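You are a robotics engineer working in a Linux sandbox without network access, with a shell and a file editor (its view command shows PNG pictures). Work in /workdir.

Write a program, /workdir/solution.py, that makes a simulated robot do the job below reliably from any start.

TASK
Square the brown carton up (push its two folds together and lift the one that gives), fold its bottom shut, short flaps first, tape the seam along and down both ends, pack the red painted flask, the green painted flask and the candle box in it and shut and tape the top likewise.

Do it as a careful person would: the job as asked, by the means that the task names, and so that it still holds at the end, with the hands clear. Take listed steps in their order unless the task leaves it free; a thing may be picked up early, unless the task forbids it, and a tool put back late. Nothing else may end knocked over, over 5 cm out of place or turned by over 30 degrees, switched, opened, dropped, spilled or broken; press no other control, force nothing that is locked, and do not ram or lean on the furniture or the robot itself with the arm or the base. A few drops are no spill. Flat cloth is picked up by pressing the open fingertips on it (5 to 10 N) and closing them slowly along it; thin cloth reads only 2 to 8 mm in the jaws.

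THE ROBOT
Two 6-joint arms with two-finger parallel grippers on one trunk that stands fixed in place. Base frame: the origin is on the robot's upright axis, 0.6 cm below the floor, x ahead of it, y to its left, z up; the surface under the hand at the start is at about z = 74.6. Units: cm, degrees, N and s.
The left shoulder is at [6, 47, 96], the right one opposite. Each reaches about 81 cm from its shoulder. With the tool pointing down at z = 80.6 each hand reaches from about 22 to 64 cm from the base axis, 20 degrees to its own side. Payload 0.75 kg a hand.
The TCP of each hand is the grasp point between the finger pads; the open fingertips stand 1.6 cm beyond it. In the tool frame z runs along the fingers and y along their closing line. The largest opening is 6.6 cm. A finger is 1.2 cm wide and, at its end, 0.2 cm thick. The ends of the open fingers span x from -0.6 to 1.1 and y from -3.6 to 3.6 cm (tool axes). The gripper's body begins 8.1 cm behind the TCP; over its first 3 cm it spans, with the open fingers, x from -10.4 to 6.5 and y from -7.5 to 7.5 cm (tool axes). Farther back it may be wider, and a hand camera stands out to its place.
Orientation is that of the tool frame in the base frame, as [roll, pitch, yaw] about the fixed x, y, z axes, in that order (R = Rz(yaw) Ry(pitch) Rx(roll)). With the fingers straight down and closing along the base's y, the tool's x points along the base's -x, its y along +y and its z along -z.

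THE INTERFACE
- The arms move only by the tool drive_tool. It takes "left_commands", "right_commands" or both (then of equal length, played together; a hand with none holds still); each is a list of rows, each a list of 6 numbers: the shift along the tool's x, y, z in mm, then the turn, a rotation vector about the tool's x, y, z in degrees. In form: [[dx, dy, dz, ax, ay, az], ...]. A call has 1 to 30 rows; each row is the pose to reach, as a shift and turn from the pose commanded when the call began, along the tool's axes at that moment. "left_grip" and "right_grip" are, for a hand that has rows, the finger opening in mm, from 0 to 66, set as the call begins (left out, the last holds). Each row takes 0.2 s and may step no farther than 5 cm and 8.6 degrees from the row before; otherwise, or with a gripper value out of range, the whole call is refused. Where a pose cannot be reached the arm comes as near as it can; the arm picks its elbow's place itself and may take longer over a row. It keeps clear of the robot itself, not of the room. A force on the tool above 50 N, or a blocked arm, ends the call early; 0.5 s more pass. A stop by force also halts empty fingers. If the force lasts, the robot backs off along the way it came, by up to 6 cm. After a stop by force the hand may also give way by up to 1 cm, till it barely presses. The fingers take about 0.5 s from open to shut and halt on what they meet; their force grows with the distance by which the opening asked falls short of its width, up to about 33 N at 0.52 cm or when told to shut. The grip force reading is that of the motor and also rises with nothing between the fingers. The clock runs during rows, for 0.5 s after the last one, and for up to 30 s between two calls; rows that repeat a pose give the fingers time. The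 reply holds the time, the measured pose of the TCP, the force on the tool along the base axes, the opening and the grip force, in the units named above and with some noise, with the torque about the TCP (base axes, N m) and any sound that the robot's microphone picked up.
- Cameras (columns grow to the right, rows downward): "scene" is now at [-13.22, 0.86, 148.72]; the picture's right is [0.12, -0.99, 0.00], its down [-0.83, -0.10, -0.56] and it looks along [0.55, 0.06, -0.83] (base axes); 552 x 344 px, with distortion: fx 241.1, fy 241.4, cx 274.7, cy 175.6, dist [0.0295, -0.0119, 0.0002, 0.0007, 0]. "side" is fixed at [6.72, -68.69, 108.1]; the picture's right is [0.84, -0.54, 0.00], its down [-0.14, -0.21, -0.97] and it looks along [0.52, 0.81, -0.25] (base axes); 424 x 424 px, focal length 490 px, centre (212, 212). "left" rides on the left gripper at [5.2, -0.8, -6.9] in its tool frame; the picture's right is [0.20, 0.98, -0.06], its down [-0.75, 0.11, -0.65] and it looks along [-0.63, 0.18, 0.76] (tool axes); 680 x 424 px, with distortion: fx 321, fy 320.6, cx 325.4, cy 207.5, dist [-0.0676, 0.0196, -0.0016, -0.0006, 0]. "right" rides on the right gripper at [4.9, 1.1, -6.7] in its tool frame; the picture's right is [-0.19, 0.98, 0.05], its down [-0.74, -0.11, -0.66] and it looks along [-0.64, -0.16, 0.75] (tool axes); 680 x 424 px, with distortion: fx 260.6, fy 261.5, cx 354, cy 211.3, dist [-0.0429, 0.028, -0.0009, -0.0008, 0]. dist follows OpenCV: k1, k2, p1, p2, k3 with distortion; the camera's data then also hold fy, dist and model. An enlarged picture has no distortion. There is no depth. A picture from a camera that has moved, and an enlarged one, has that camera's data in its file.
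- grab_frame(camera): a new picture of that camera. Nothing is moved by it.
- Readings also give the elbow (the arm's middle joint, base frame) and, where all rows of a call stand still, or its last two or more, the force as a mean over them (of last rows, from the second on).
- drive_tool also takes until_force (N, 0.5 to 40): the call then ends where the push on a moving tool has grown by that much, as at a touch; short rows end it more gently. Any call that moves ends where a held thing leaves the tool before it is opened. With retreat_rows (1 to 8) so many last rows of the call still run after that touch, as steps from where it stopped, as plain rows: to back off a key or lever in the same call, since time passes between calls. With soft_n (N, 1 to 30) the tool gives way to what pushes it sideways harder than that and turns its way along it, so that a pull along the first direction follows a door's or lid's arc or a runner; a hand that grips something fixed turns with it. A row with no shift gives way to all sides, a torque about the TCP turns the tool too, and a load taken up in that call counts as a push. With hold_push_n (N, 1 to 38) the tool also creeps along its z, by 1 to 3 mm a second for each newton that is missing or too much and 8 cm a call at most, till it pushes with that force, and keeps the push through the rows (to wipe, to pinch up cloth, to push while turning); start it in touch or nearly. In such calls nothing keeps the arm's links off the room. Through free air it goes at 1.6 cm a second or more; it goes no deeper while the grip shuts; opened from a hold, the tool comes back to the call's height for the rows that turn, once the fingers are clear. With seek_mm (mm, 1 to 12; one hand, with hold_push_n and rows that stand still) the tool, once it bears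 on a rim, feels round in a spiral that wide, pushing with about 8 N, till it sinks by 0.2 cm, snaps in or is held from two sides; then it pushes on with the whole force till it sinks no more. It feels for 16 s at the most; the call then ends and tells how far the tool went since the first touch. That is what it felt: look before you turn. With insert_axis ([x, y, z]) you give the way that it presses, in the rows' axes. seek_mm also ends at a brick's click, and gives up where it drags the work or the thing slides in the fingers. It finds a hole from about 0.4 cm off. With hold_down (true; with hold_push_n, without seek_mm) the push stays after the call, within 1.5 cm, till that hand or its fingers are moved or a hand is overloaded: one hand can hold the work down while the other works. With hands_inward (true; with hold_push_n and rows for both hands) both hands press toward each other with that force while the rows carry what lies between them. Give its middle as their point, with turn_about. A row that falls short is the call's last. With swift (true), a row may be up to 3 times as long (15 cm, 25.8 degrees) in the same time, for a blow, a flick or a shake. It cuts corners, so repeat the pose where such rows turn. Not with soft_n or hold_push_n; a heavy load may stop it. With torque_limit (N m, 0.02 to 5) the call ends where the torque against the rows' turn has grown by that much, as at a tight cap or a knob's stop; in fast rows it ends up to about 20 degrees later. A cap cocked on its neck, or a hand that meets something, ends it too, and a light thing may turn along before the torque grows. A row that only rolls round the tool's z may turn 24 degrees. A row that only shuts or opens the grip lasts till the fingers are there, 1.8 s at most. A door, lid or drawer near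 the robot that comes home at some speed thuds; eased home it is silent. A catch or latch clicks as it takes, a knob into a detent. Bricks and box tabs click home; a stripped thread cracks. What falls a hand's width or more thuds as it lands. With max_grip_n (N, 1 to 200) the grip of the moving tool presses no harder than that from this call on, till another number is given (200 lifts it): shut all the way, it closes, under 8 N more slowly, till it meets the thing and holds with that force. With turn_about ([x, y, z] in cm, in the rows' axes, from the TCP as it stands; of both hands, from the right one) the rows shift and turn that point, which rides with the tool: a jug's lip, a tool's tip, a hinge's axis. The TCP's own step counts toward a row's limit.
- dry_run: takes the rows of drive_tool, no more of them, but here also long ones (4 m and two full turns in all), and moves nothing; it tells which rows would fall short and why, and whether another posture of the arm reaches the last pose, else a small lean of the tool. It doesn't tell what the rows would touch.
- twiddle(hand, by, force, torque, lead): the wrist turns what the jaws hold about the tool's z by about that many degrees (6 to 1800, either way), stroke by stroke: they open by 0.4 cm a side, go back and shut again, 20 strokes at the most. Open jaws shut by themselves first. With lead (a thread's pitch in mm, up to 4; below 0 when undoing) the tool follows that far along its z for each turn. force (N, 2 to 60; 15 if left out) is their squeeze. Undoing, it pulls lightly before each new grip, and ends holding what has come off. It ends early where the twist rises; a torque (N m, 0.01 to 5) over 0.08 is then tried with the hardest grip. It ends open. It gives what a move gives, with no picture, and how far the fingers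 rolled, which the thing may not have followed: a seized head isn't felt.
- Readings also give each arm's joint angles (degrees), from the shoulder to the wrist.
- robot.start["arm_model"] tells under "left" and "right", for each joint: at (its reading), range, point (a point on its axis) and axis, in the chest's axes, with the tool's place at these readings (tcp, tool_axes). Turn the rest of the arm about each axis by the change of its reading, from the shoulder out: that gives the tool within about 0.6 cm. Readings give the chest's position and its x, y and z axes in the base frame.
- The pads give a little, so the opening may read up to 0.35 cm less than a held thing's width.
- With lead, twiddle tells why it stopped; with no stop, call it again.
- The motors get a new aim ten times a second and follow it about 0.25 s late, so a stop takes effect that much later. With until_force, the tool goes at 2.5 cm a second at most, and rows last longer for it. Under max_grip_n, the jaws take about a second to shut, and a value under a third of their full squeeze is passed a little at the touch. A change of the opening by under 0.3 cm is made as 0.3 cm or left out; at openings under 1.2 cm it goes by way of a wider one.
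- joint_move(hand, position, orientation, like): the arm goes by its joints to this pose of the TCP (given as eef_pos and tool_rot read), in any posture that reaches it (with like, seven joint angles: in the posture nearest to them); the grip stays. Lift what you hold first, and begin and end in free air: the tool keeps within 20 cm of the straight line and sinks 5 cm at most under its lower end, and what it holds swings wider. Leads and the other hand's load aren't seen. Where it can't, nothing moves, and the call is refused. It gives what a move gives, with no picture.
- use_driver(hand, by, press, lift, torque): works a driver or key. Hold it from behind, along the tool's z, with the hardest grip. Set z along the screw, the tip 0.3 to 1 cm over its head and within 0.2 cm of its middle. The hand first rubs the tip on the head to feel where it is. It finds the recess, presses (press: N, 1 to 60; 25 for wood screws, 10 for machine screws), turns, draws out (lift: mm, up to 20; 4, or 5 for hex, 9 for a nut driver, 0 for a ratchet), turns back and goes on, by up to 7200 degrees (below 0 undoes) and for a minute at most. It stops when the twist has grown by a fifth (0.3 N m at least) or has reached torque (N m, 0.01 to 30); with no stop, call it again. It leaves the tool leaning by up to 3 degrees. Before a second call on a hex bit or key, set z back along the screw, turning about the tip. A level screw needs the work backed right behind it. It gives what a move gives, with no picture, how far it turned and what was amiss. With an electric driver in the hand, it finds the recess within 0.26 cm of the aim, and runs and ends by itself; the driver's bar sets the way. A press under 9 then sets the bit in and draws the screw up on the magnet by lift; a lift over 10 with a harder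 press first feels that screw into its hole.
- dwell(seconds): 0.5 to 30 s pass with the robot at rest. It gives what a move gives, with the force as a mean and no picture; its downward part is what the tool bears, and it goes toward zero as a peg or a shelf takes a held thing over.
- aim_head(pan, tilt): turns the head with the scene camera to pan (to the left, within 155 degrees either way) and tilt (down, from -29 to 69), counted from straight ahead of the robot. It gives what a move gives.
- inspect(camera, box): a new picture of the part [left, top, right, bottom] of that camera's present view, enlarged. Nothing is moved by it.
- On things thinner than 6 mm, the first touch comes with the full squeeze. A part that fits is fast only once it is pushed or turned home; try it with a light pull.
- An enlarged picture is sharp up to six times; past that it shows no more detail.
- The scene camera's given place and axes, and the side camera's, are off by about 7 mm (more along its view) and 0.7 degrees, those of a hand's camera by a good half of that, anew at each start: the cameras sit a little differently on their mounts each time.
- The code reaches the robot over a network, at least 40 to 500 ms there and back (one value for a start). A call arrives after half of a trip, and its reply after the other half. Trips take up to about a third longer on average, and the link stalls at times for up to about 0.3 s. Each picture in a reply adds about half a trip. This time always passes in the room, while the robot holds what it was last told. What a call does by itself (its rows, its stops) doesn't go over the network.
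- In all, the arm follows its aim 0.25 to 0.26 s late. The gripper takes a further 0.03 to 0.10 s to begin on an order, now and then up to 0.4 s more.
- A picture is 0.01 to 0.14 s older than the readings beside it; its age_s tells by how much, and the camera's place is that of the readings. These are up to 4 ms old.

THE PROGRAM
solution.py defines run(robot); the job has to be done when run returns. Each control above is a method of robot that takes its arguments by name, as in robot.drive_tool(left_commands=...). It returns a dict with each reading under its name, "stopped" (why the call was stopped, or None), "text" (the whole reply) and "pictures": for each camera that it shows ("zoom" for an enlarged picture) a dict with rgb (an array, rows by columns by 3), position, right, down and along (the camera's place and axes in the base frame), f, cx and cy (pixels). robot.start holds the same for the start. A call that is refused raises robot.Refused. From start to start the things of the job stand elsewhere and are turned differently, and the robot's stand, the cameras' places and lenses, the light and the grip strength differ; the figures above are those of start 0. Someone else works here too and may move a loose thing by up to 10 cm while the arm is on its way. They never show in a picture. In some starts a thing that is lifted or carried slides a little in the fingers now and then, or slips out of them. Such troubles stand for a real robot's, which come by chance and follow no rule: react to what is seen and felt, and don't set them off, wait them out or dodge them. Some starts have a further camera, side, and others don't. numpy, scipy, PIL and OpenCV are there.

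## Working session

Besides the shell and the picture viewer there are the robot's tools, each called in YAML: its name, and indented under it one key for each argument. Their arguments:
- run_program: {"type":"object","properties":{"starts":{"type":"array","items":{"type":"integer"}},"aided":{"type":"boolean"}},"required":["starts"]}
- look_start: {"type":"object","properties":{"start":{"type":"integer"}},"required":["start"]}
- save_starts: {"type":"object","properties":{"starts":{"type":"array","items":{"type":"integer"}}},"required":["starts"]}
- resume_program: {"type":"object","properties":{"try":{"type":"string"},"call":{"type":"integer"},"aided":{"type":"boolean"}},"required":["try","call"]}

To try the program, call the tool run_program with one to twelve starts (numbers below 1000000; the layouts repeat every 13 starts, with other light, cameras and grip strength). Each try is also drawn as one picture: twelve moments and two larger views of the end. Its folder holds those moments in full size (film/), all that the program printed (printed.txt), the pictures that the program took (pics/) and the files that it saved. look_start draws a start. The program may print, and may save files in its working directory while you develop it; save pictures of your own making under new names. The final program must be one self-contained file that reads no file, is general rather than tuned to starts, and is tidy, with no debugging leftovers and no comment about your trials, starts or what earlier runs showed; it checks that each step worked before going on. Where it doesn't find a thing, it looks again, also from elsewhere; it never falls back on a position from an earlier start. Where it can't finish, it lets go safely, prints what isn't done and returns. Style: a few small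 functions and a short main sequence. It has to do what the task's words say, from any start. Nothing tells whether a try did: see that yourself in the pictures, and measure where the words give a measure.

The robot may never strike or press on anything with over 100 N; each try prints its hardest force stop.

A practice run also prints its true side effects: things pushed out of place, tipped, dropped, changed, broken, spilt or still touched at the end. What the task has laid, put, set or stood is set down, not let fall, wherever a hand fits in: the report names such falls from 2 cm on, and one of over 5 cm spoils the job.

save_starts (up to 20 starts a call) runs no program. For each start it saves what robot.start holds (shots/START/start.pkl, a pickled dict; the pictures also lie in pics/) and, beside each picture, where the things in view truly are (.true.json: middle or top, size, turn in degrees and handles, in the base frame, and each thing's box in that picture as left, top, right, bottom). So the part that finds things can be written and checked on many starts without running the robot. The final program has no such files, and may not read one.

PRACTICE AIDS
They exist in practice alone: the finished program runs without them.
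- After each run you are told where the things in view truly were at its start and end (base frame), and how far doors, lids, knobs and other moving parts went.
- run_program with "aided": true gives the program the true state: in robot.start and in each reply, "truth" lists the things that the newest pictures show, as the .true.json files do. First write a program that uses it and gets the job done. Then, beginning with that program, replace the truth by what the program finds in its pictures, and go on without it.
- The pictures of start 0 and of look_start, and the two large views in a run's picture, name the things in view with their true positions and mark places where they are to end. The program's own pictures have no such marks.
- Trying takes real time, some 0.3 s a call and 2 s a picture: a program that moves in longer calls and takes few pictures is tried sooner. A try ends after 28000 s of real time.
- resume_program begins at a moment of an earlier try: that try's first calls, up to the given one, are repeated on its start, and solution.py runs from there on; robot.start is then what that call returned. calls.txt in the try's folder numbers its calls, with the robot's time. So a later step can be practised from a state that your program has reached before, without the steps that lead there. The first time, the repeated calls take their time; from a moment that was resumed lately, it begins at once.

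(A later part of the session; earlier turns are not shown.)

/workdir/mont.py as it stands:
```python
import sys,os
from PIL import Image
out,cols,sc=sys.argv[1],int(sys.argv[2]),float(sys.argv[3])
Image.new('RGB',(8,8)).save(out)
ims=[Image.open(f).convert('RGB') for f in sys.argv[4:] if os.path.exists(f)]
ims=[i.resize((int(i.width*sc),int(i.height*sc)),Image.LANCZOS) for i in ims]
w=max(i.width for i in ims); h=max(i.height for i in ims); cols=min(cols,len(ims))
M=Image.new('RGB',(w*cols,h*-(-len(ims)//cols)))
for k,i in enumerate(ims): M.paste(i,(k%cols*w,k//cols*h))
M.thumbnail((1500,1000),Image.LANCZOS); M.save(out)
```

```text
truly, at the end (base frame, cm): brown carton middle [46.2, 3.1, 79.3], turned -33.0 degrees; red painted flask middle [46.9, -6.8, 76.9], turned 65.0 degrees; brown carton inside top [42.0, -3.3, 75.4], turned -33.0 degrees; green painted flask middle [41.6, -2.5, 76.9], turned -130.0 degrees; candle box middle [43.9, -4.4, 80.0], turned 56.0 degrees; red tape gun middle [52.0, -40.9, 77.5], turned -40.0 degrees; order tray middle [47.6, 27.5, 75.4], turned -113.0 degrees; brown carton back top flap middle [40.1, -6.7, 83.9], turned to 90.3 degrees (shut 90.0, open 0.0); brown carton back wall middle [38.0, -9.9, 79.3], turned to 91.2 degrees (shut 90.0, open 0.0); brown carton right top flap middle [47.4, -6.9, 83.5], turned to 90.0 degrees (shut 90.0, open 0.0)
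truly, parts that move: brown carton left bottom flap turns from 90 (shut) to 0 (open) degrees: 0 at the start, 0 to 92.6 on the way, 89.7 at the end; brown carton front bottom flap turns from 90 (shut) to 0 (open) degrees: 0 at the start, -1.2 to 90.4 on the way, 90 at the end; brown carton back bottom flap turns from 90 (shut) to 0 (open) degrees: 0 at the start, -9.9 to 90.3 on the way, 90 at the end; brown carton left wall turns from 90 (shut) to 0 (open) degrees: 2 at the start, 2 to 135 on the way, 88.8 at the end; brown carton right bottom flap turns from 90 (shut) to 0 (open) degrees: -0 at the start, -0.1 to 110.7 on the way, 89.7 at the end; brown carton back wall turns from 90 (shut) to 0 (open) degrees: 178 at the start, 45 to 178 on the way, 91.2 at the end; brown carton right wall turns from 90 (shut) to 0 (open) degrees: 2 at the start, 2 to 135 on the way, 88.8 at the end; brown carton left top flap turns from 90 (shut) to 0 (open) degrees: 0 at the start, -3.2 to 107.6 on the way, 90 at the end
The box is packed, and taped shut at the bottom and the top.

start 131: the program ran to its end; ended at 1075 s after 446 calls; force stops 0; side effects: none; picture: runs/125_start131/film.png
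truly, at the start (base frame, cm): brown carton middle [40.1, -3.1, 74.6], turned -102.0 degrees; red painted flask middle [46.1, 19.7, 76.5], turned -88.0 degrees; brown carton inside top [36.3, -2.3, 82.2], turned -102.0 degrees; green painted flask middle [38.2, 21.5, 76.5], turned -91.0 degrees; candle box middle [54.5, 23.8, 76.3], turned 78.0 degrees; brown carton back bottom flap middle [28.8, -16.0, 75.5], turned to 0.0 degrees (shut 90.0, open 0.0); order tray middle [46.8, 20.5, 75.2], turned -86.0 degrees; brown carton back wall middle [36.9, -17.8, 75.5], turned to 178.0 degrees (shut 90.0, open 0.0); brown carton left bottom flap middle [32.9, 1.1, 75.2], turned to 0.0 degrees (shut 90.0, open 0.0); brown carton front bottom flap middle [32.0, -1.3, 74.6], turned to 0.0 degrees (shut 90.0, open 0.0); brown carton left wall middle [40.7, -0.7, 75.2], turned to 2.0 degrees (shut 90.0, open 0.0); brown carton back top flap middle [45.1, -19.5, 75.5], turned to 0.0 degrees (shut 90.0, open 0.0); brown carton left top flap middle [48.5, -2.4, 75.2], turned to 0.0 degrees (shut 90.0, open 0.0); brown carton front top flap middle [48.3, -4.9, 74.6], turned to 0.0 degrees (shut 90.0, open 0.0); red tape gun middle [39.5, -42.3, 77.3], turned -60.0 degrees; leaflet middle [74.0, -16.4, 87.7], turned -94.0 degrees
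truly, at the end (base frame, cm): brown carton middle [44.6, 3.7, 79.1], turned -34.0 degrees; red painted flask middle [45.6, -5.6, 76.8], turned -132.0 degrees; brown carton inside top [40.3, -2.6, 75.2], turned -34.0 degrees; green painted flask middle [39.6, -1.5, 76.6], turned -121.0 degrees; candle box middle [42.0, -4.1, 79.6], turned 51.0 degrees; red tape gun middle [38.2, -43.6, 77.3], turned -60.0 degrees; order tray middle [46.8, 20.5, 75.2], turned -86.0 degrees; brown carton back top flap middle [37.7, -5.6, 83.7], turned to 90.3 degrees (shut 90.0, open 0.0); brown carton back wall middle [35.5, -8.7, 79.1], turned to 88.2 degrees (shut 90.0, open 0.0); brown carton right top flap middle [45.4, -6.0, 83.3], turned to 90.0 degrees (shut 90.0, open 0.0)
truly, parts that move: brown carton back bottom flap turns from 90 (shut) to 0 (open) degrees: 0 at the start, -10 to 90.3 on the way, 90 at the end; brown carton back wall turns from 90 (shut) to 0 (open) degrees: 178 at the start, 45 to 178 on the way, 88.2 at the end; brown carton left bottom flap turns from 90 (shut) to 0 (open) degrees: 0 at the start, 0 to 95.7 on the way, 89.7 at the end; brown carton front bottom flap turns from 90 (shut) to 0 (open) degrees: 0 at the start, -1.5 to 90.5 on the way, 90 at the end; brown carton left wall turns from 90 (shut) to 0 (open) degrees: 2 at the start, 2 to 135 on the way, 91.8 at the end; brown carton back top flap turns from 90 (shut) to 0 (open) degrees: 0 at the start, -100 to 90.3 on the way, 90.3 at the end; brown carton left top flap turns from 90 (shut) to 0 (open) degrees: 0 at the start, -1.7 to 104.9 on the way, 90 at the end; brown carton front top flap turns from 90 (shut) to 0 (open) degrees: 0 at the start, -2.4 to 90.5 on the way, 90.3 at the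 end
The box is packed, and taped shut at the bottom and the top.

start 132: the program ran to its end; ended at 1120 s after 423 calls; force stops 0; side effects: none; picture: runs/125_start132/film.png
truly, at the start (base frame, cm): brown carton middle [45.2, -2.2, 75.1], turned -90.0 degrees; red painted flask middle [49.3, 22.9, 77.1], turned 73.0 degrees; brown carton inside top [41.2, -2.1, 82.8], turned -90.0 degrees; green painted flask middle [41.1, 27.8, 77.1], turned -84.0 degrees; candle box middle [57.5, 23.0, 77.0], turned -122.0 degrees; order tray middle [49.0, 24.3, 75.8], turned -99.0 degrees; brown carton left bottom flap middle [37.2, 0.4, 75.8], turned to 0.0 degrees (shut 90.0, open 0.0); brown carton front bottom flap middle [36.8, -2.1, 75.1], turned to 0.0 degrees (shut 90.0, open 0.0); brown carton back bottom flap middle [36.7, -17.1, 76.0], turned to 0.0 degrees (shut 90.0, open 0.0); brown carton left wall middle [45.2, 0.4, 75.8], turned to 2.0 degrees (shut 90.0, open 0.0); brown carton back wall middle [45.1, -17.1, 76.0], turned to 178.0 degrees (shut 90.0, open 0.0); brown carton left top flap middle [53.2, 0.3, 75.8], turned to 0.0 degrees (shut 90.0, open 0.0); brown carton front top flap middle [53.6, -2.2, 75.1], turned to 0.0 degrees (shut 90.0, open 0.0); brown carton back top flap middle [53.5, -17.2, 76.0], turned to 0.0 degrees (shut 90.0, open 0.0)
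truly, at the end (base frame, cm): brown carton middle [45.1, 4.1, 79.7], turned -36.0 degrees; red painted flask middle [46.1, -6.2, 77.2], turned 58.0 degrees; brown carton inside top [40.6, -2.2, 75.7], turned -36.0 degrees; green painted flask middle [40.3, -1.8, 77.1], turned 48.0 degrees; candle box middle [43.3, -2.8, 80.1], turned 49.0 degrees; red tape gun middle [47.4, -42.1, 77.8], turned -9.0 degrees; order tray middle [48.4, 24.5, 75.8], turned -98.0 degrees; brown carton back top flap middle [38.8, -5.7, 84.2], turned to 90.3 degrees (shut 90.0, open 0.0); brown carton back wall middle [36.6, -8.8, 79.7], turned to 92.5 degrees (shut 90.0, open 0.0); brown carton right top flap middle [45.9, -6.2, 83.8], turned to 90.0 degrees (shut 90.0, open 0.0)
truly, parts that move: brown carton left bottom flap turns from 90 (shut) to 0 (open) degrees: 0 at the start, 0 to 95 on the way, 89.7 at the end; brown carton front bottom flap turns from 90 (shut) to 0 (open) degrees: 0 at the start, -1 to 90.4 on the way, 90 at the end; brown carton back bottom flap turns from 90 (shut) to 0 (open) degrees: 0 at the start, -9.9 to 90.3 on the way, 90 at the end; brown carton left wall turns from 90 (shut) to 0 (open) degrees: 2 at the start, 2 to 135 on the way, 87.5 at the end; brown carton back wall turns from 90 (shut) to 0 (open) degrees: 178 at the start, 45 to 178 on the way, 92.5 at the end; brown carton left top flap turns from 90 (shut) to 0 (open) degrees: 0 at the start, -3 to 107.9 on the way, 90 at the end; brown carton front top flap turns from 90 (shut) to 0 (open) degrees: 0 at the start, -4.9 to 90.4 on the way, 90.3 at the end; brown carton back top flap turns from 90 (shut) to 0 (open) degrees: 0 at the start, -99 to 90.3 on the way, 90.3 at the end
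The box is packed, and taped shut at the bottom and the top.

start 133: the program ran to its end; ended at 1062 s after 428 calls; force stops 0; side effects: none; picture: runs/125_start133/film.png
truly, at the start (base frame, cm): brown carton middle [36.8, -0.4, 73.7], turned -70.0 degrees; red painted flask middle [43.4, 27.8, 75.6], turned 83.0 degrees; brown carton inside top [33.1, -1.8, 81.4], turned -70.0 degrees; green painted flask middle [35.7, 29.8, 75.6], turned 89.0 degrees; candle box middle [51.8, 26.7, 75.6], turned 76.0 degrees; brown carton left bottom flap middle [28.4, -0.8, 74.4], turned to 0.0 degrees (shut 90.0, open 0.0); brown carton front bottom flap middle [28.9, -3.3, 73.7], turned to 0.0 degrees (shut 90.0, open 0.0); brown carton left wall middle [35.9, 2.0, 74.4], turned to 2.0 degrees (shut 90.0, open 0.0); order tray middle [42.5, 28.7, 74.4], turned -101.0 degrees; brown carton left top flap middle [43.4, 4.7, 74.4], turned to 0.0 degrees (shut 90.0, open 0.0); brown carton back bottom flap middle [34.1, -17.4, 74.6], turned to 0.0 degrees (shut 90.0, open 0.0); brown carton front top flap middle [44.6, 2.5, 73.7], turned to 0.0 degrees (shut 90.0, open 0.0); brown carton back wall middle [41.9, -14.5, 74.6], turned to 178.0 degrees (shut 90.0, open 0.0); brown carton right bottom flap middle [35.3, -19.6, 74.0], turned to -0.0 degrees (shut 90.0, open 0.0); brown carton right wall middle [42.8, -16.9, 74.0], turned to 2.0 degrees (shut 90.0, open 0.0); checked cloth middle [53.4, 55.9, 75.6], its own corners [[60.2, 56.7, 76.6], [60.1, 49.0, 73.7], [60.4, 51.1, 76.4], [47.7, 66.0, 73.6]], 22% lying open
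truly, at the end (base frame, cm): brown carton middle [45.4, 3.0, 78.3], turned -38.0 degrees; red painted flask middle [45.4, -6.2, 75.8], turned -131.0 degrees; brown carton inside top [40.7, -3.0, 74.3], turned -38.0 degrees; green painted flask middle [40.3, -2.2, 75.7], turned -128.0 degrees; candle box middle [42.1, -4.6, 78.7], turned 53.0 degrees; red tape gun middle [46.3, -37.3, 76.4], turned -42.0 degrees; order tray middle [42.4, 28.7, 74.4], turned -101.0 degrees; checked cloth middle [53.4, 55.9, 75.6], its own corners [[60.2, 56.7, 76.6], [60.1, 49.0, 73.7], [60.4, 51.1, 76.4], [47.7, 66.0, 73.6]], 22% lying open; brown carton back top flap middle [38.1, -5.9, 82.8], turned to 90.3 degrees (shut 90.0, open 0.0); brown carton back wall middle [35.8, -9.0, 78.3], turned to 89.2 degrees (shut 90.0, open 0.0); brown carton right top flap middle [45.7, -6.8, 82.4], turned to 90.0 degrees (shut 90.0, open 0.0)
truly, parts that move: brown carton left bottom flap turns from 90 (shut) to 0 (open) degrees: 0 at the start, 0 to 96.1 on the way, 89.7 at the end; brown carton front bottom flap turns from 90 (shut) to 0 (open) degrees: 0 at the start, -1 to 90.4 on the way, 90 at the end; brown carton left wall turns from 90 (shut) to 0 (open) degrees: 2 at the start, 2 to 135 on the way, 90.8 at the end; brown carton left top flap turns from 90 (shut) to 0 (open) degrees: 0 at the start, -1.9 to 107.7 on the way, 90 at the end; brown carton back bottom flap turns from 90 (shut) to 0 (open) degrees: 0 at the start, -10.5 to 90.3 on the way, 90 at the end; brown carton front top flap turns from 90 (shut) to 0 (open) degrees: 0 at the start, -2.9 to 90.6 on the way, 90.3 at the end; brown carton back wall turns from 90 (shut) to 0 (open) degrees: 178 at the start, 45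 to 178 on the way, 89.2 at the end; brown carton right bottom flap turns from 90 (shut) to 0 (open) degrees: -0 at the start, -0.1 to 107.3 on the way, 89.7 at the end
The box is packed, and taped shut at the bottom and the top.

start 134: the program ran to its end; ended at 1970 s after 723 calls; force stops 0; side effects: none; picture: runs/125_start134/film.png
truly, at the start (base frame, cm): brown carton middle [39.0, -6.2, 73.9], turned -105.0 degrees; red painted flask middle [34.0, 25.3, 75.7], turned 82.0 degrees; brown carton inside top [35.1, -5.2, 81.6], turned -105.0 degrees; green painted flask middle [41.3, 22.8, 75.7], turned -95.0 degrees; candle box middle [48.1, 21.1, 75.9], turned 86.0 degrees; order tray middle [41.4, 21.7, 74.6], turned -103.0 degrees; brown carton left bottom flap middle [31.9, -1.7, 74.6], turned to 0.0 degrees (shut 90.0, open 0.0); brown carton front bottom flap middle [30.9, -4.1, 73.9], turned to 0.0 degrees (shut 90.0, open 0.0); brown carton left wall middle [39.6, -3.8, 74.6], turned to 2.0 degrees (shut 90.0, open 0.0); brown carton back bottom flap middle [27.0, -18.6, 74.8], turned to 0.0 degrees (shut 90.0, open 0.0); brown carton back wall middle [35.2, -20.7, 74.8], turned to 178.0 degrees (shut 90.0, open 0.0); brown carton left top flap middle [47.3, -5.8, 74.6], turned to 0.0 degrees (shut 90.0, open 0.0); brown carton front top flap middle [47.1, -8.3, 73.9], turned to 0.0 degrees (shut 90.0, open 0.0); checked cloth middle [58.3, 49.1, 75.8], its own corners [[65.0, 49.1, 76.8], [64.2, 41.5, 73.9], [64.7, 43.5, 76.6], [53.6, 59.7, 73.8]], 22% lying open; brown carton back top flap middle [43.3, -22.8, 74.8], turned to 0.0 degrees (shut 90.0, open 0.0)
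truly, at the end (base frame, cm): brown carton middle [45.0, 2.5, 78.5], turned -37.0 degrees; red painted flask middle [34.5, -0.4, 75.9], turned 60.0 degrees; brown carton inside top [40.4, -3.7, 74.5], turned -37.0 degrees; green painted flask middle [41.5, -4.7, 75.8], turned -122.0 degrees; candle box middle [38.3, -3.2, 78.9], turned 60.0 degrees; red tape gun middle [41.9, -43.4, 76.6], turned -42.0 degrees; order tray middle [40.0, 22.1, 74.6], turned -103.0 degrees; checked cloth middle [58.3, 49.1, 75.8], its own corners [[65.0, 49.1, 76.8], [64.2, 41.5, 73.9], [64.7, 43.5, 76.6], [53.6, 59.7, 73.8]], 22% lying open; brown carton back top flap middle [38.6, -7.2, 83.0], turned to 90.3 degrees (shut 90.0, open 0.0); brown carton back wall middle [36.4, -10.3, 78.5], turned to 92.5 degrees (shut 90.0, open 0.0); brown carton right top flap middle [45.7, -7.8, 82.6], turned to 90.0 degrees (shut 90.0, open 0.0)
truly, parts that move: brown carton left bottom flap turns from 90 (shut) to 0 (open) degrees: 0 at the start, 0 to 94 on the way, 89.7 at the end; brown carton front bottom flap turns from 90 (shut) to 0 (open) degrees: 0 at the start, -1.7 to 90.4 on the way, 90 at the end; brown carton left wall turns from 90 (shut) to 0 (open) degrees: 2 at the start, 2 to 135 on the way, 87.5 at the end; brown carton back bottom flap turns from 90 (shut) to 0 (open) degrees: 0 at the start, -9.7 to 90.3 on the way, 90 at the end; brown carton back wall turns from 90 (shut) to 0 (open) degrees: 178 at the start, 45 to 178 on the way, 92.5 at the end; brown carton left top flap turns from 90 (shut) to 0 (open) degrees: 0 at the start, 0 to 94.9 on the way, 90 at the end; brown carton front top flap turns from 90 (shut) to 0 (open) degrees: 0 at the start, -100 to 90.3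 on the way, 90.3 at the end; brown carton back top flap turns from 90 (shut) to 0 (open) degrees: 0 at the start, -1.2 to 90.4 on the way, 90.3 at the end
The box is packed, and taped shut at the bottom and the top.

start 135: the program ran to its end; ended at 1063 s after 438 calls; force stops 0; side effects: none; picture: runs/125_start135/film.png
truly, at the start (base frame, cm): brown carton middle [47.4, 0.3, 75.0], turned -85.0 degrees; red painted flask middle [43.1, 28.6, 76.9], turned 75.0 degrees; brown carton inside top [43.5, 0.0, 82.7], turned -85.0 degrees; green painted flask middle [51.6, 26.0, 76.9], turned 78.0 degrees; candle box middle [60.5, 27.0, 76.8], turned -13.0 degrees; brown carton left bottom flap middle [39.2, 2.1, 75.7], turned to 0.0 degrees (shut 90.0, open 0.0); brown carton front bottom flap middle [39.1, -0.4, 75.0], turned to 0.0 degrees (shut 90.0, open 0.0); brown carton back bottom flap middle [40.5, -15.4, 75.9], turned to 0.0 degrees (shut 90.0, open 0.0); brown carton left wall middle [47.2, 2.8, 75.7], turned to 2.0 degrees (shut 90.0, open 0.0); brown carton right bottom flap middle [41.1, -17.8, 75.3], turned to -0.0 degrees (shut 90.0, open 0.0); brown carton back wall middle [48.8, -14.6, 75.9], turned to 178.0 degrees (shut 90.0, open 0.0); brown carton right wall middle [49.1, -17.1, 75.3], turned to 2.0 degrees (shut 90.0, open 0.0); brown carton left top flap middle [55.1, 3.6, 75.7], turned to 0.0 degrees (shut 90.0, open 0.0); brown carton front top flap middle [55.8, 1.1, 75.0], turned to 0.0 degrees (shut 90.0, open 0.0); brown carton back top flap middle [57.2, -13.8, 75.9], turned to 0.0 degrees (shut 90.0, open 0.0); order tray middle [52.5, 26.0, 75.7], turned -92.0 degrees
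truly, at the end (base frame, cm): brown carton middle [45.2, 4.3, 79.6], turned -37.0 degrees; red painted flask middle [46.2, -5.6, 77.1], turned -130.0 degrees; brown carton inside top [40.7, -1.9, 75.6], turned -37.0 degrees; green painted flask middle [40.0, -1.2, 77.0], turned -129.0 degrees; candle box middle [40.9, -5.1, 79.0], turned -124.0 degrees; red tape gun middle [49.6, -38.6, 77.7], turned 9.0 degrees; order tray middle [52.5, 26.0, 75.7], turned -92.0 degrees; brown carton back top flap middle [38.3, -4.9, 84.1], turned to 90.3 degrees (shut 90.0, open 0.0); brown carton back wall middle [36.0, -8.0, 79.6], turned to 89.8 degrees (shut 90.0, open 0.0); brown carton right top flap middle [45.7, -5.7, 83.8], turned to 90.0 degrees (shut 90.0, open 0.0)
truly, parts that move: brown carton left bottom flap turns from 90 (shut) to 0 (open) degrees: 0 at the start, 0 to 94.6 on the way, 89.7 at the end; brown carton front bottom flap turns from 90 (shut) to 0 (open) degrees: 0 at the start, -0.9 to 90.6 on the way, 90 at the end; brown carton back bottom flap turns from 90 (shut) to 0 (open) degrees: 0 at the start, -10.6 to 90.3 on the way, 90 at the end; brown carton left wall turns from 90 (shut) to 0 (open) degrees: 2 at the start, 2 to 135 on the way, 90.2 at the end; brown carton right bottom flap turns from 90 (shut) to 0 (open) degrees: -0 at the start, -0.1 to 107.7 on the way, 89.7 at the end; brown carton back wall turns from 90 (shut) to 0 (open) degrees: 178 at the start, 45 to 178 on the way, 89.8 at the end; brown carton right wall turns from 90 (shut) to 0 (open) degrees: 2 at the start, 2 to 135 on the way, 90.2 at the end; brown carton left top flap turns from 90 (shut) to 0 (open) degrees: 0 at the start, -1.9 to 106.5 on the way, 90 at the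 end
The box is packed, and taped shut at the bottom and the top.
```

View /workdir/runs/125_start125/film.png

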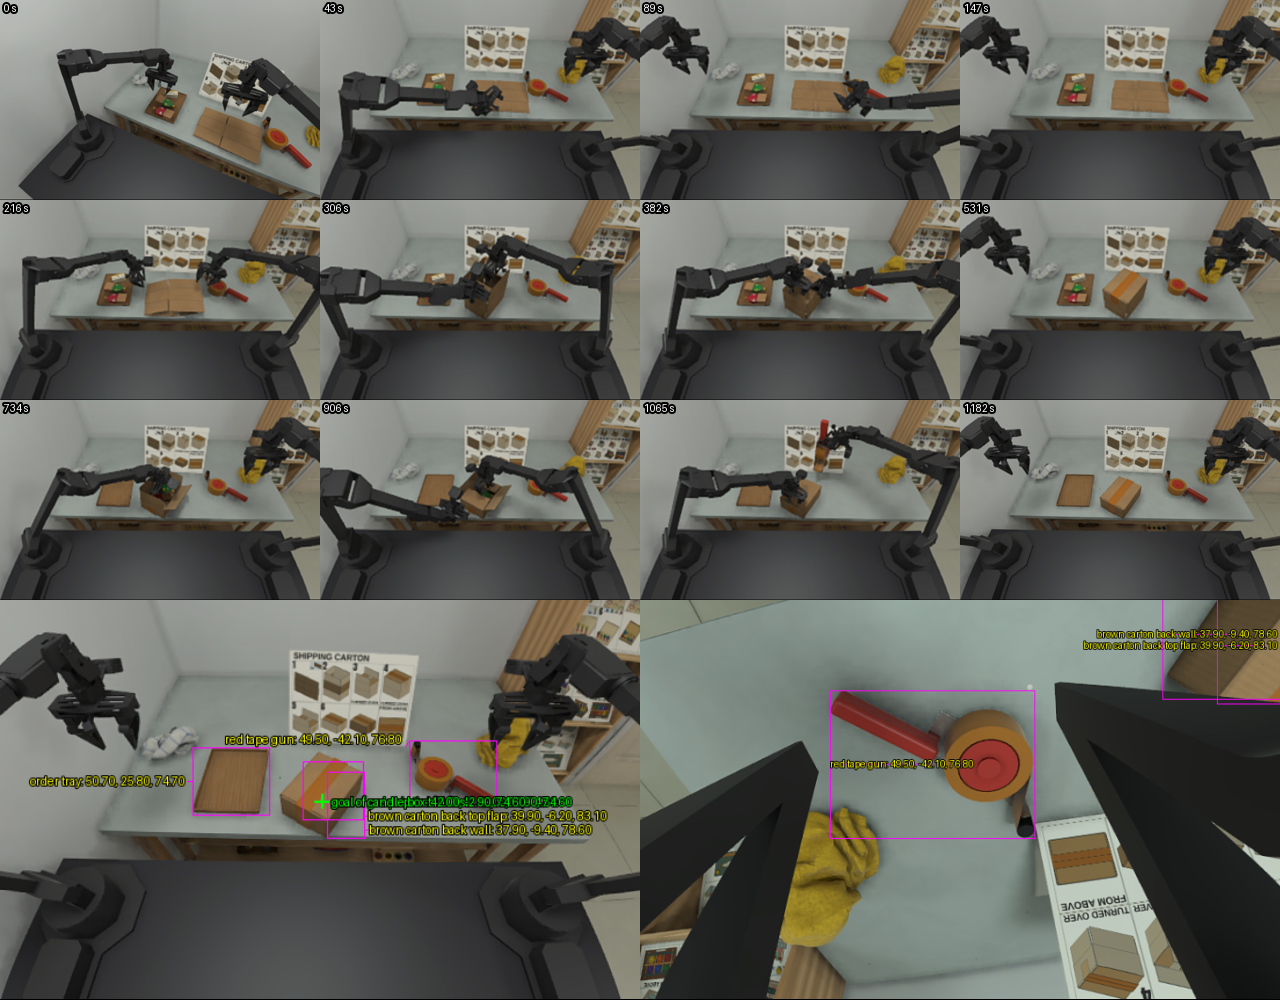

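View /workdir/runs/125_start134/film.png

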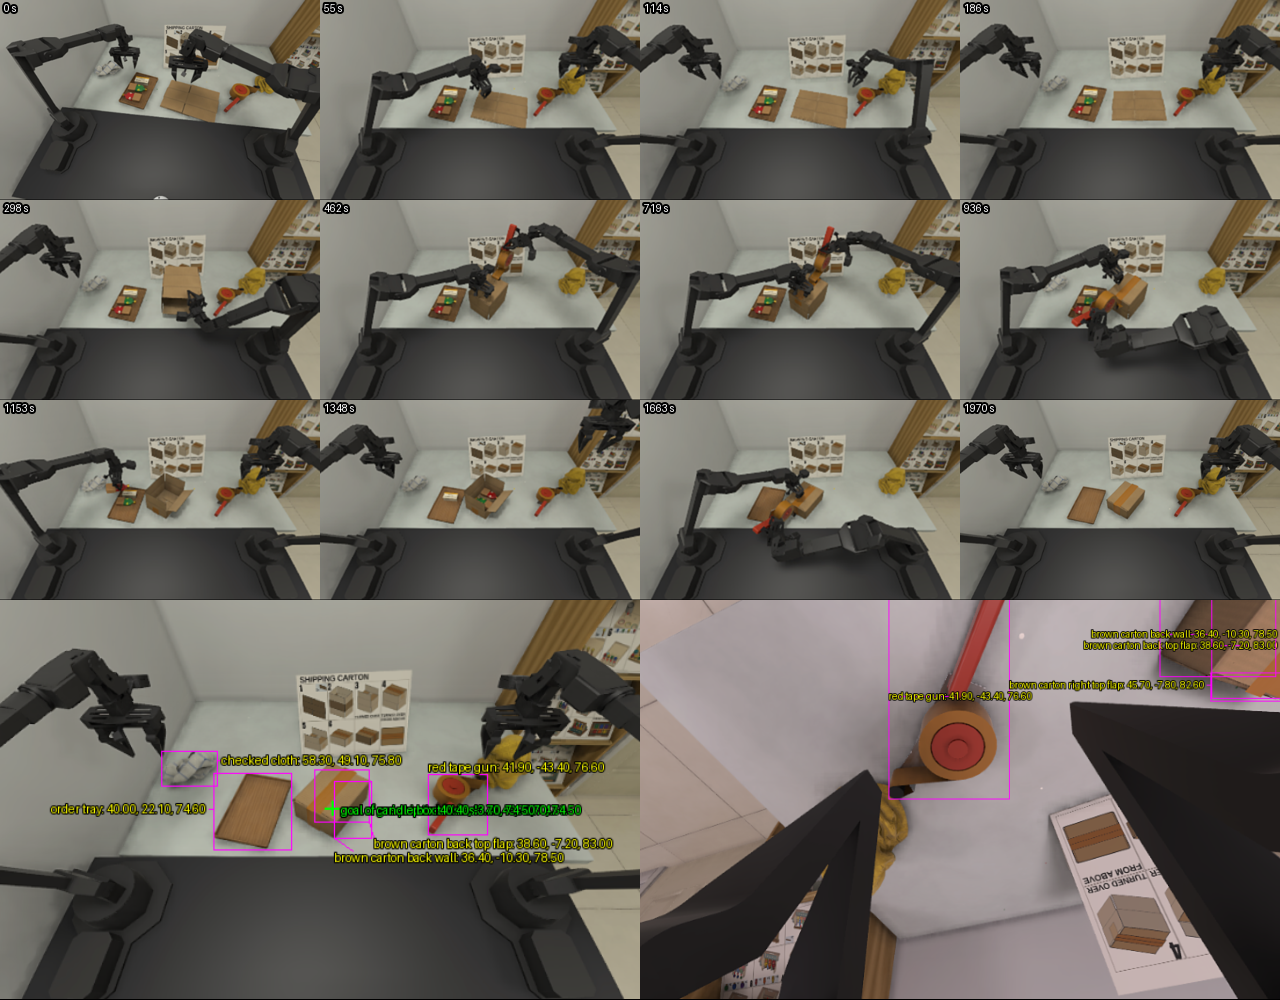

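```bash
cd /workdir && ls runs/125_start125 runs/125_start125/film; ls runs/125_start125/pics | wc -l; grep -n -i "stop\|force" runs/125_start125/calls.txt | head; sed -n 280,380p runs/125_start125/calls.txt | cut -c1-110
```

```text
runs/125_start125:
calls.txt
film
film.png
pics
printed.txt
solution.py

runs/125_start125/film:
00_0s.png
01_43s.png
02_89s.png
03_147s.png
04_216s.png
05_306s.png
06_382s.png
07_531s.png
08_734s.png
09_906s.png
10_1065s.png
11_1182s.png
206
280 707.7 s drive_tool
281 707.9 s inspect
282 710.5 s drive_tool
283 711.8 s drive_tool
284 715.7 s drive_tool
285 717.4 s drive_tool
286 719.0 s drive_tool
287 720.3 s drive_tool
288 722.0 s drive_tool
289 724.1 s drive_tool
290 726.6 s drive_tool
291 730.3 s drive_tool
292 733.9 s drive_tool
293 737.8 s drive_tool
294 739.3 s drive_tool
295 741.1 s drive_tool
296 743.9 s drive_tool
297 750.3 s drive_tool
298 753.9 s drive_tool
299 754.0 s grab_frame
300 757.6 s drive_tool
301 757.8 s inspect
302 759.1 s inspect
303 763.2 s drive_tool
304 763.4 s grab_frame
305 767.0 s drive_tool
306 767.2 s inspect
307 770.1 s inspect
308 773.5 s drive_tool
309 773.6 s inspect
310 775.6 s drive_tool
311 776.9 s drive_tool
312 779.3 s drive_tool
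313 781.0 s drive_tool
314 782.7 s drive_tool
315 784.0 s drive_tool
316 785.7 s drive_tool
317 787.8 s drive_tool
318 790.9 s drive_tool
319 794.5 s drive_tool
320 798.0 s drive_tool
321 800.3 s drive_tool
322 801.7 s drive_tool
323 803.4 s drive_tool
324 805.9 s drive_tool
325 812.2 s drive_tool
326 815.7 s drive_tool
327 815.9 s grab_frame
328 819.5 s drive_tool
329 819.7 s inspect
330 824.3 s inspect
331 829.0 s drive_tool
332 831.2 s drive_tool
333 836.1 s drive_tool
334 838.8 s drive_tool
335 841.5 s drive_tool
336 844.2 s drive_tool
337 846.4 s drive_tool
338 848.9 s drive_tool
339 850.4 s drive_tool
340 852.9 s drive_tool
341 854.5 s drive_tool
342 857.9 s drive_tool
343 858.8 s joint_move
344 860.4 s drive_tool
345 861.3 s joint_move
346 862.8 s drive_tool
347 867.3 s drive_tool
348 869.6 s drive_tool
349 873.6 s drive_tool
350 877.1 s drive_tool
351 877.3 s inspect
352 881.6 s inspect
353 886.1 s drive_tool
354 888.2 s drive_tool
355 893.0 s drive_tool
356 895.9 s drive_tool
357 898.6 s drive_tool
358 901.3 s drive_tool
359 903.5 s drive_tool
360 906.0 s drive_tool
361 907.5 s drive_tool
362 910.0 s drive_tool
363 911.6 s drive_tool
364 915.6 s drive_tool
365 916.4 s joint_move
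366 918.1 s drive_tool
367 919.1 s joint_move
368 920.5 s drive_tool
369 925.0 s drive_tool
370 927.3 s drive_tool
371 932.2 s drive_tool
372 935.7 s drive_tool
373 935.9 s inspect
374 940.2 s inspect
375 944.7 s drive_tool
376 947.0 s drive_tool
377 951.9 s drive_tool
378 954.6 s drive_tool
379 957.3 s drive_tool
380 960.2 s drive_tool
```

```bash
cd /workdir && cat pm.py; ls runs/125_start125/pics | grep -v json | tr '\n' ' '
```

```text
# pm.py run first last kind cols scale : montage of a tidy run's own pictures
import sys,glob,cv2,numpy as np,os
r,a,b,kind,cols,k=sys.argv[1],int(sys.argv[2]),int(sys.argv[3]),sys.argv[4],int(sys.argv[5]),float(sys.argv[6])
import json
fs=[f for f in sorted(glob.glob(f'/workdir/runs/{r}/pics/*.png')) if a<=int(os.path.basename(f)[:3])<=b]
def ok(f):
    if kind=='all': return True
    if 'zoom' not in f: return False
    d=json.load(open(f[:-4]+'.json')); al=[0,(d['cx']-276)/d['f']]
    return kind=='zoom' or (al[1]>.12 if kind=='tray' else al[1]<-.3 if kind=='gun' else -.3<al[1]<.12)
ims=[]
for f in filter(ok,fs):
    im=cv2.resize(cv2.imread(f),(int(552*k),int(344*k)),interpolation=cv2.INTER_AREA); cv2.putText(im,os.path.basename(f)[:3],(2,14),0,.5,(0,0,255),1); ims.append(im)
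H,W=ims[0].shape[:2]; S=np.zeros((H*-(-len(ims)//cols),W*cols,3),np.uint8)
for n,i in enumerate(ims): S[n//cols*H:n//cols*H+H,n%cols*W:n%cols*W+W]=i
cv2.imwrite('/tmp/a.png',S); print(len(ims))
000_left.png 000_right.png 000_scene.png 000_side.png 005_scene.png 007_zoom.png 008_zoom.png 009_zoom.png 013_left.png 016_left.png 019_left.png 021_left.png 024_left.png 026_left.png 029_left.png 032_left.png 034_left.png 037_left.png 044_right.png 047_right.png 050_right.png 053_right.png 055_right.png 058_right.png 060_right.png 063_right.png 066_right.png 068_right.png 072_zoom.png 074_zoom.png 075_zoom.png 085_zoom.png 086_zoom.png 087_zoom.png 103_zoom.png 104_zoom.png 123_zoom.png 124_zoom.png 137_zoom.png 138_zoom.png 177_zoom.png 178_zoom.png 179_zoom.png 180_zoom.png 182_zoom.png 190_zoom.png 199_zoom.png 239_zoom.png 240_zoom.png 241_zoom.png 243_right.png 246_zoom.png 247_zoom.png 248_zoom.png 263_zoom.png 264_zoom.png 265_zoom.png 266_zoom.png 267_zoom.png 280_zoom.png 281_zoom.png 283_right.png 286_zoom.png 287_zoom.png 288_zoom.png 289_zoom.png 290_zoom.png 291_zoom.png 293_zoom.png 312_right.png 314_zoom.png 315_zoom.png 317_right.png 320_zoom.png 321_zoom.png 322_zoom.png 323_zoom.png 325_zoom.png 344_right.png 346_zoom.png 347_zoom.png 349_right.png 351_zoom.png 352_zoom.png 355_zoom.png 374_right.png 376_zoom.png 377_zoom.png 399_zoom.png 400_zoom.png 422_zoom.png 423_zoom.png 460_zoom.png 461_zoom.png 462_zoom.png 463_zoom.png 465_zoom.png 473_zoom.png 481_zoom.png 518_zoom.png 519_zoom.png 520_zoom.png 522_right.png 
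```

```bash
cd /workdir && P=runs/125_start125/pics; python3 mont.py /tmp/a.png 3 0.7 $P/293_zoom.png $P/312_right.png $P/315_zoom.png $P/344_right.png $P/347_zoom.png $P/374_right.png $P/377_zoom.png $P/400_zoom.png $P/423_zoom.png
```

```text
(no output)
```

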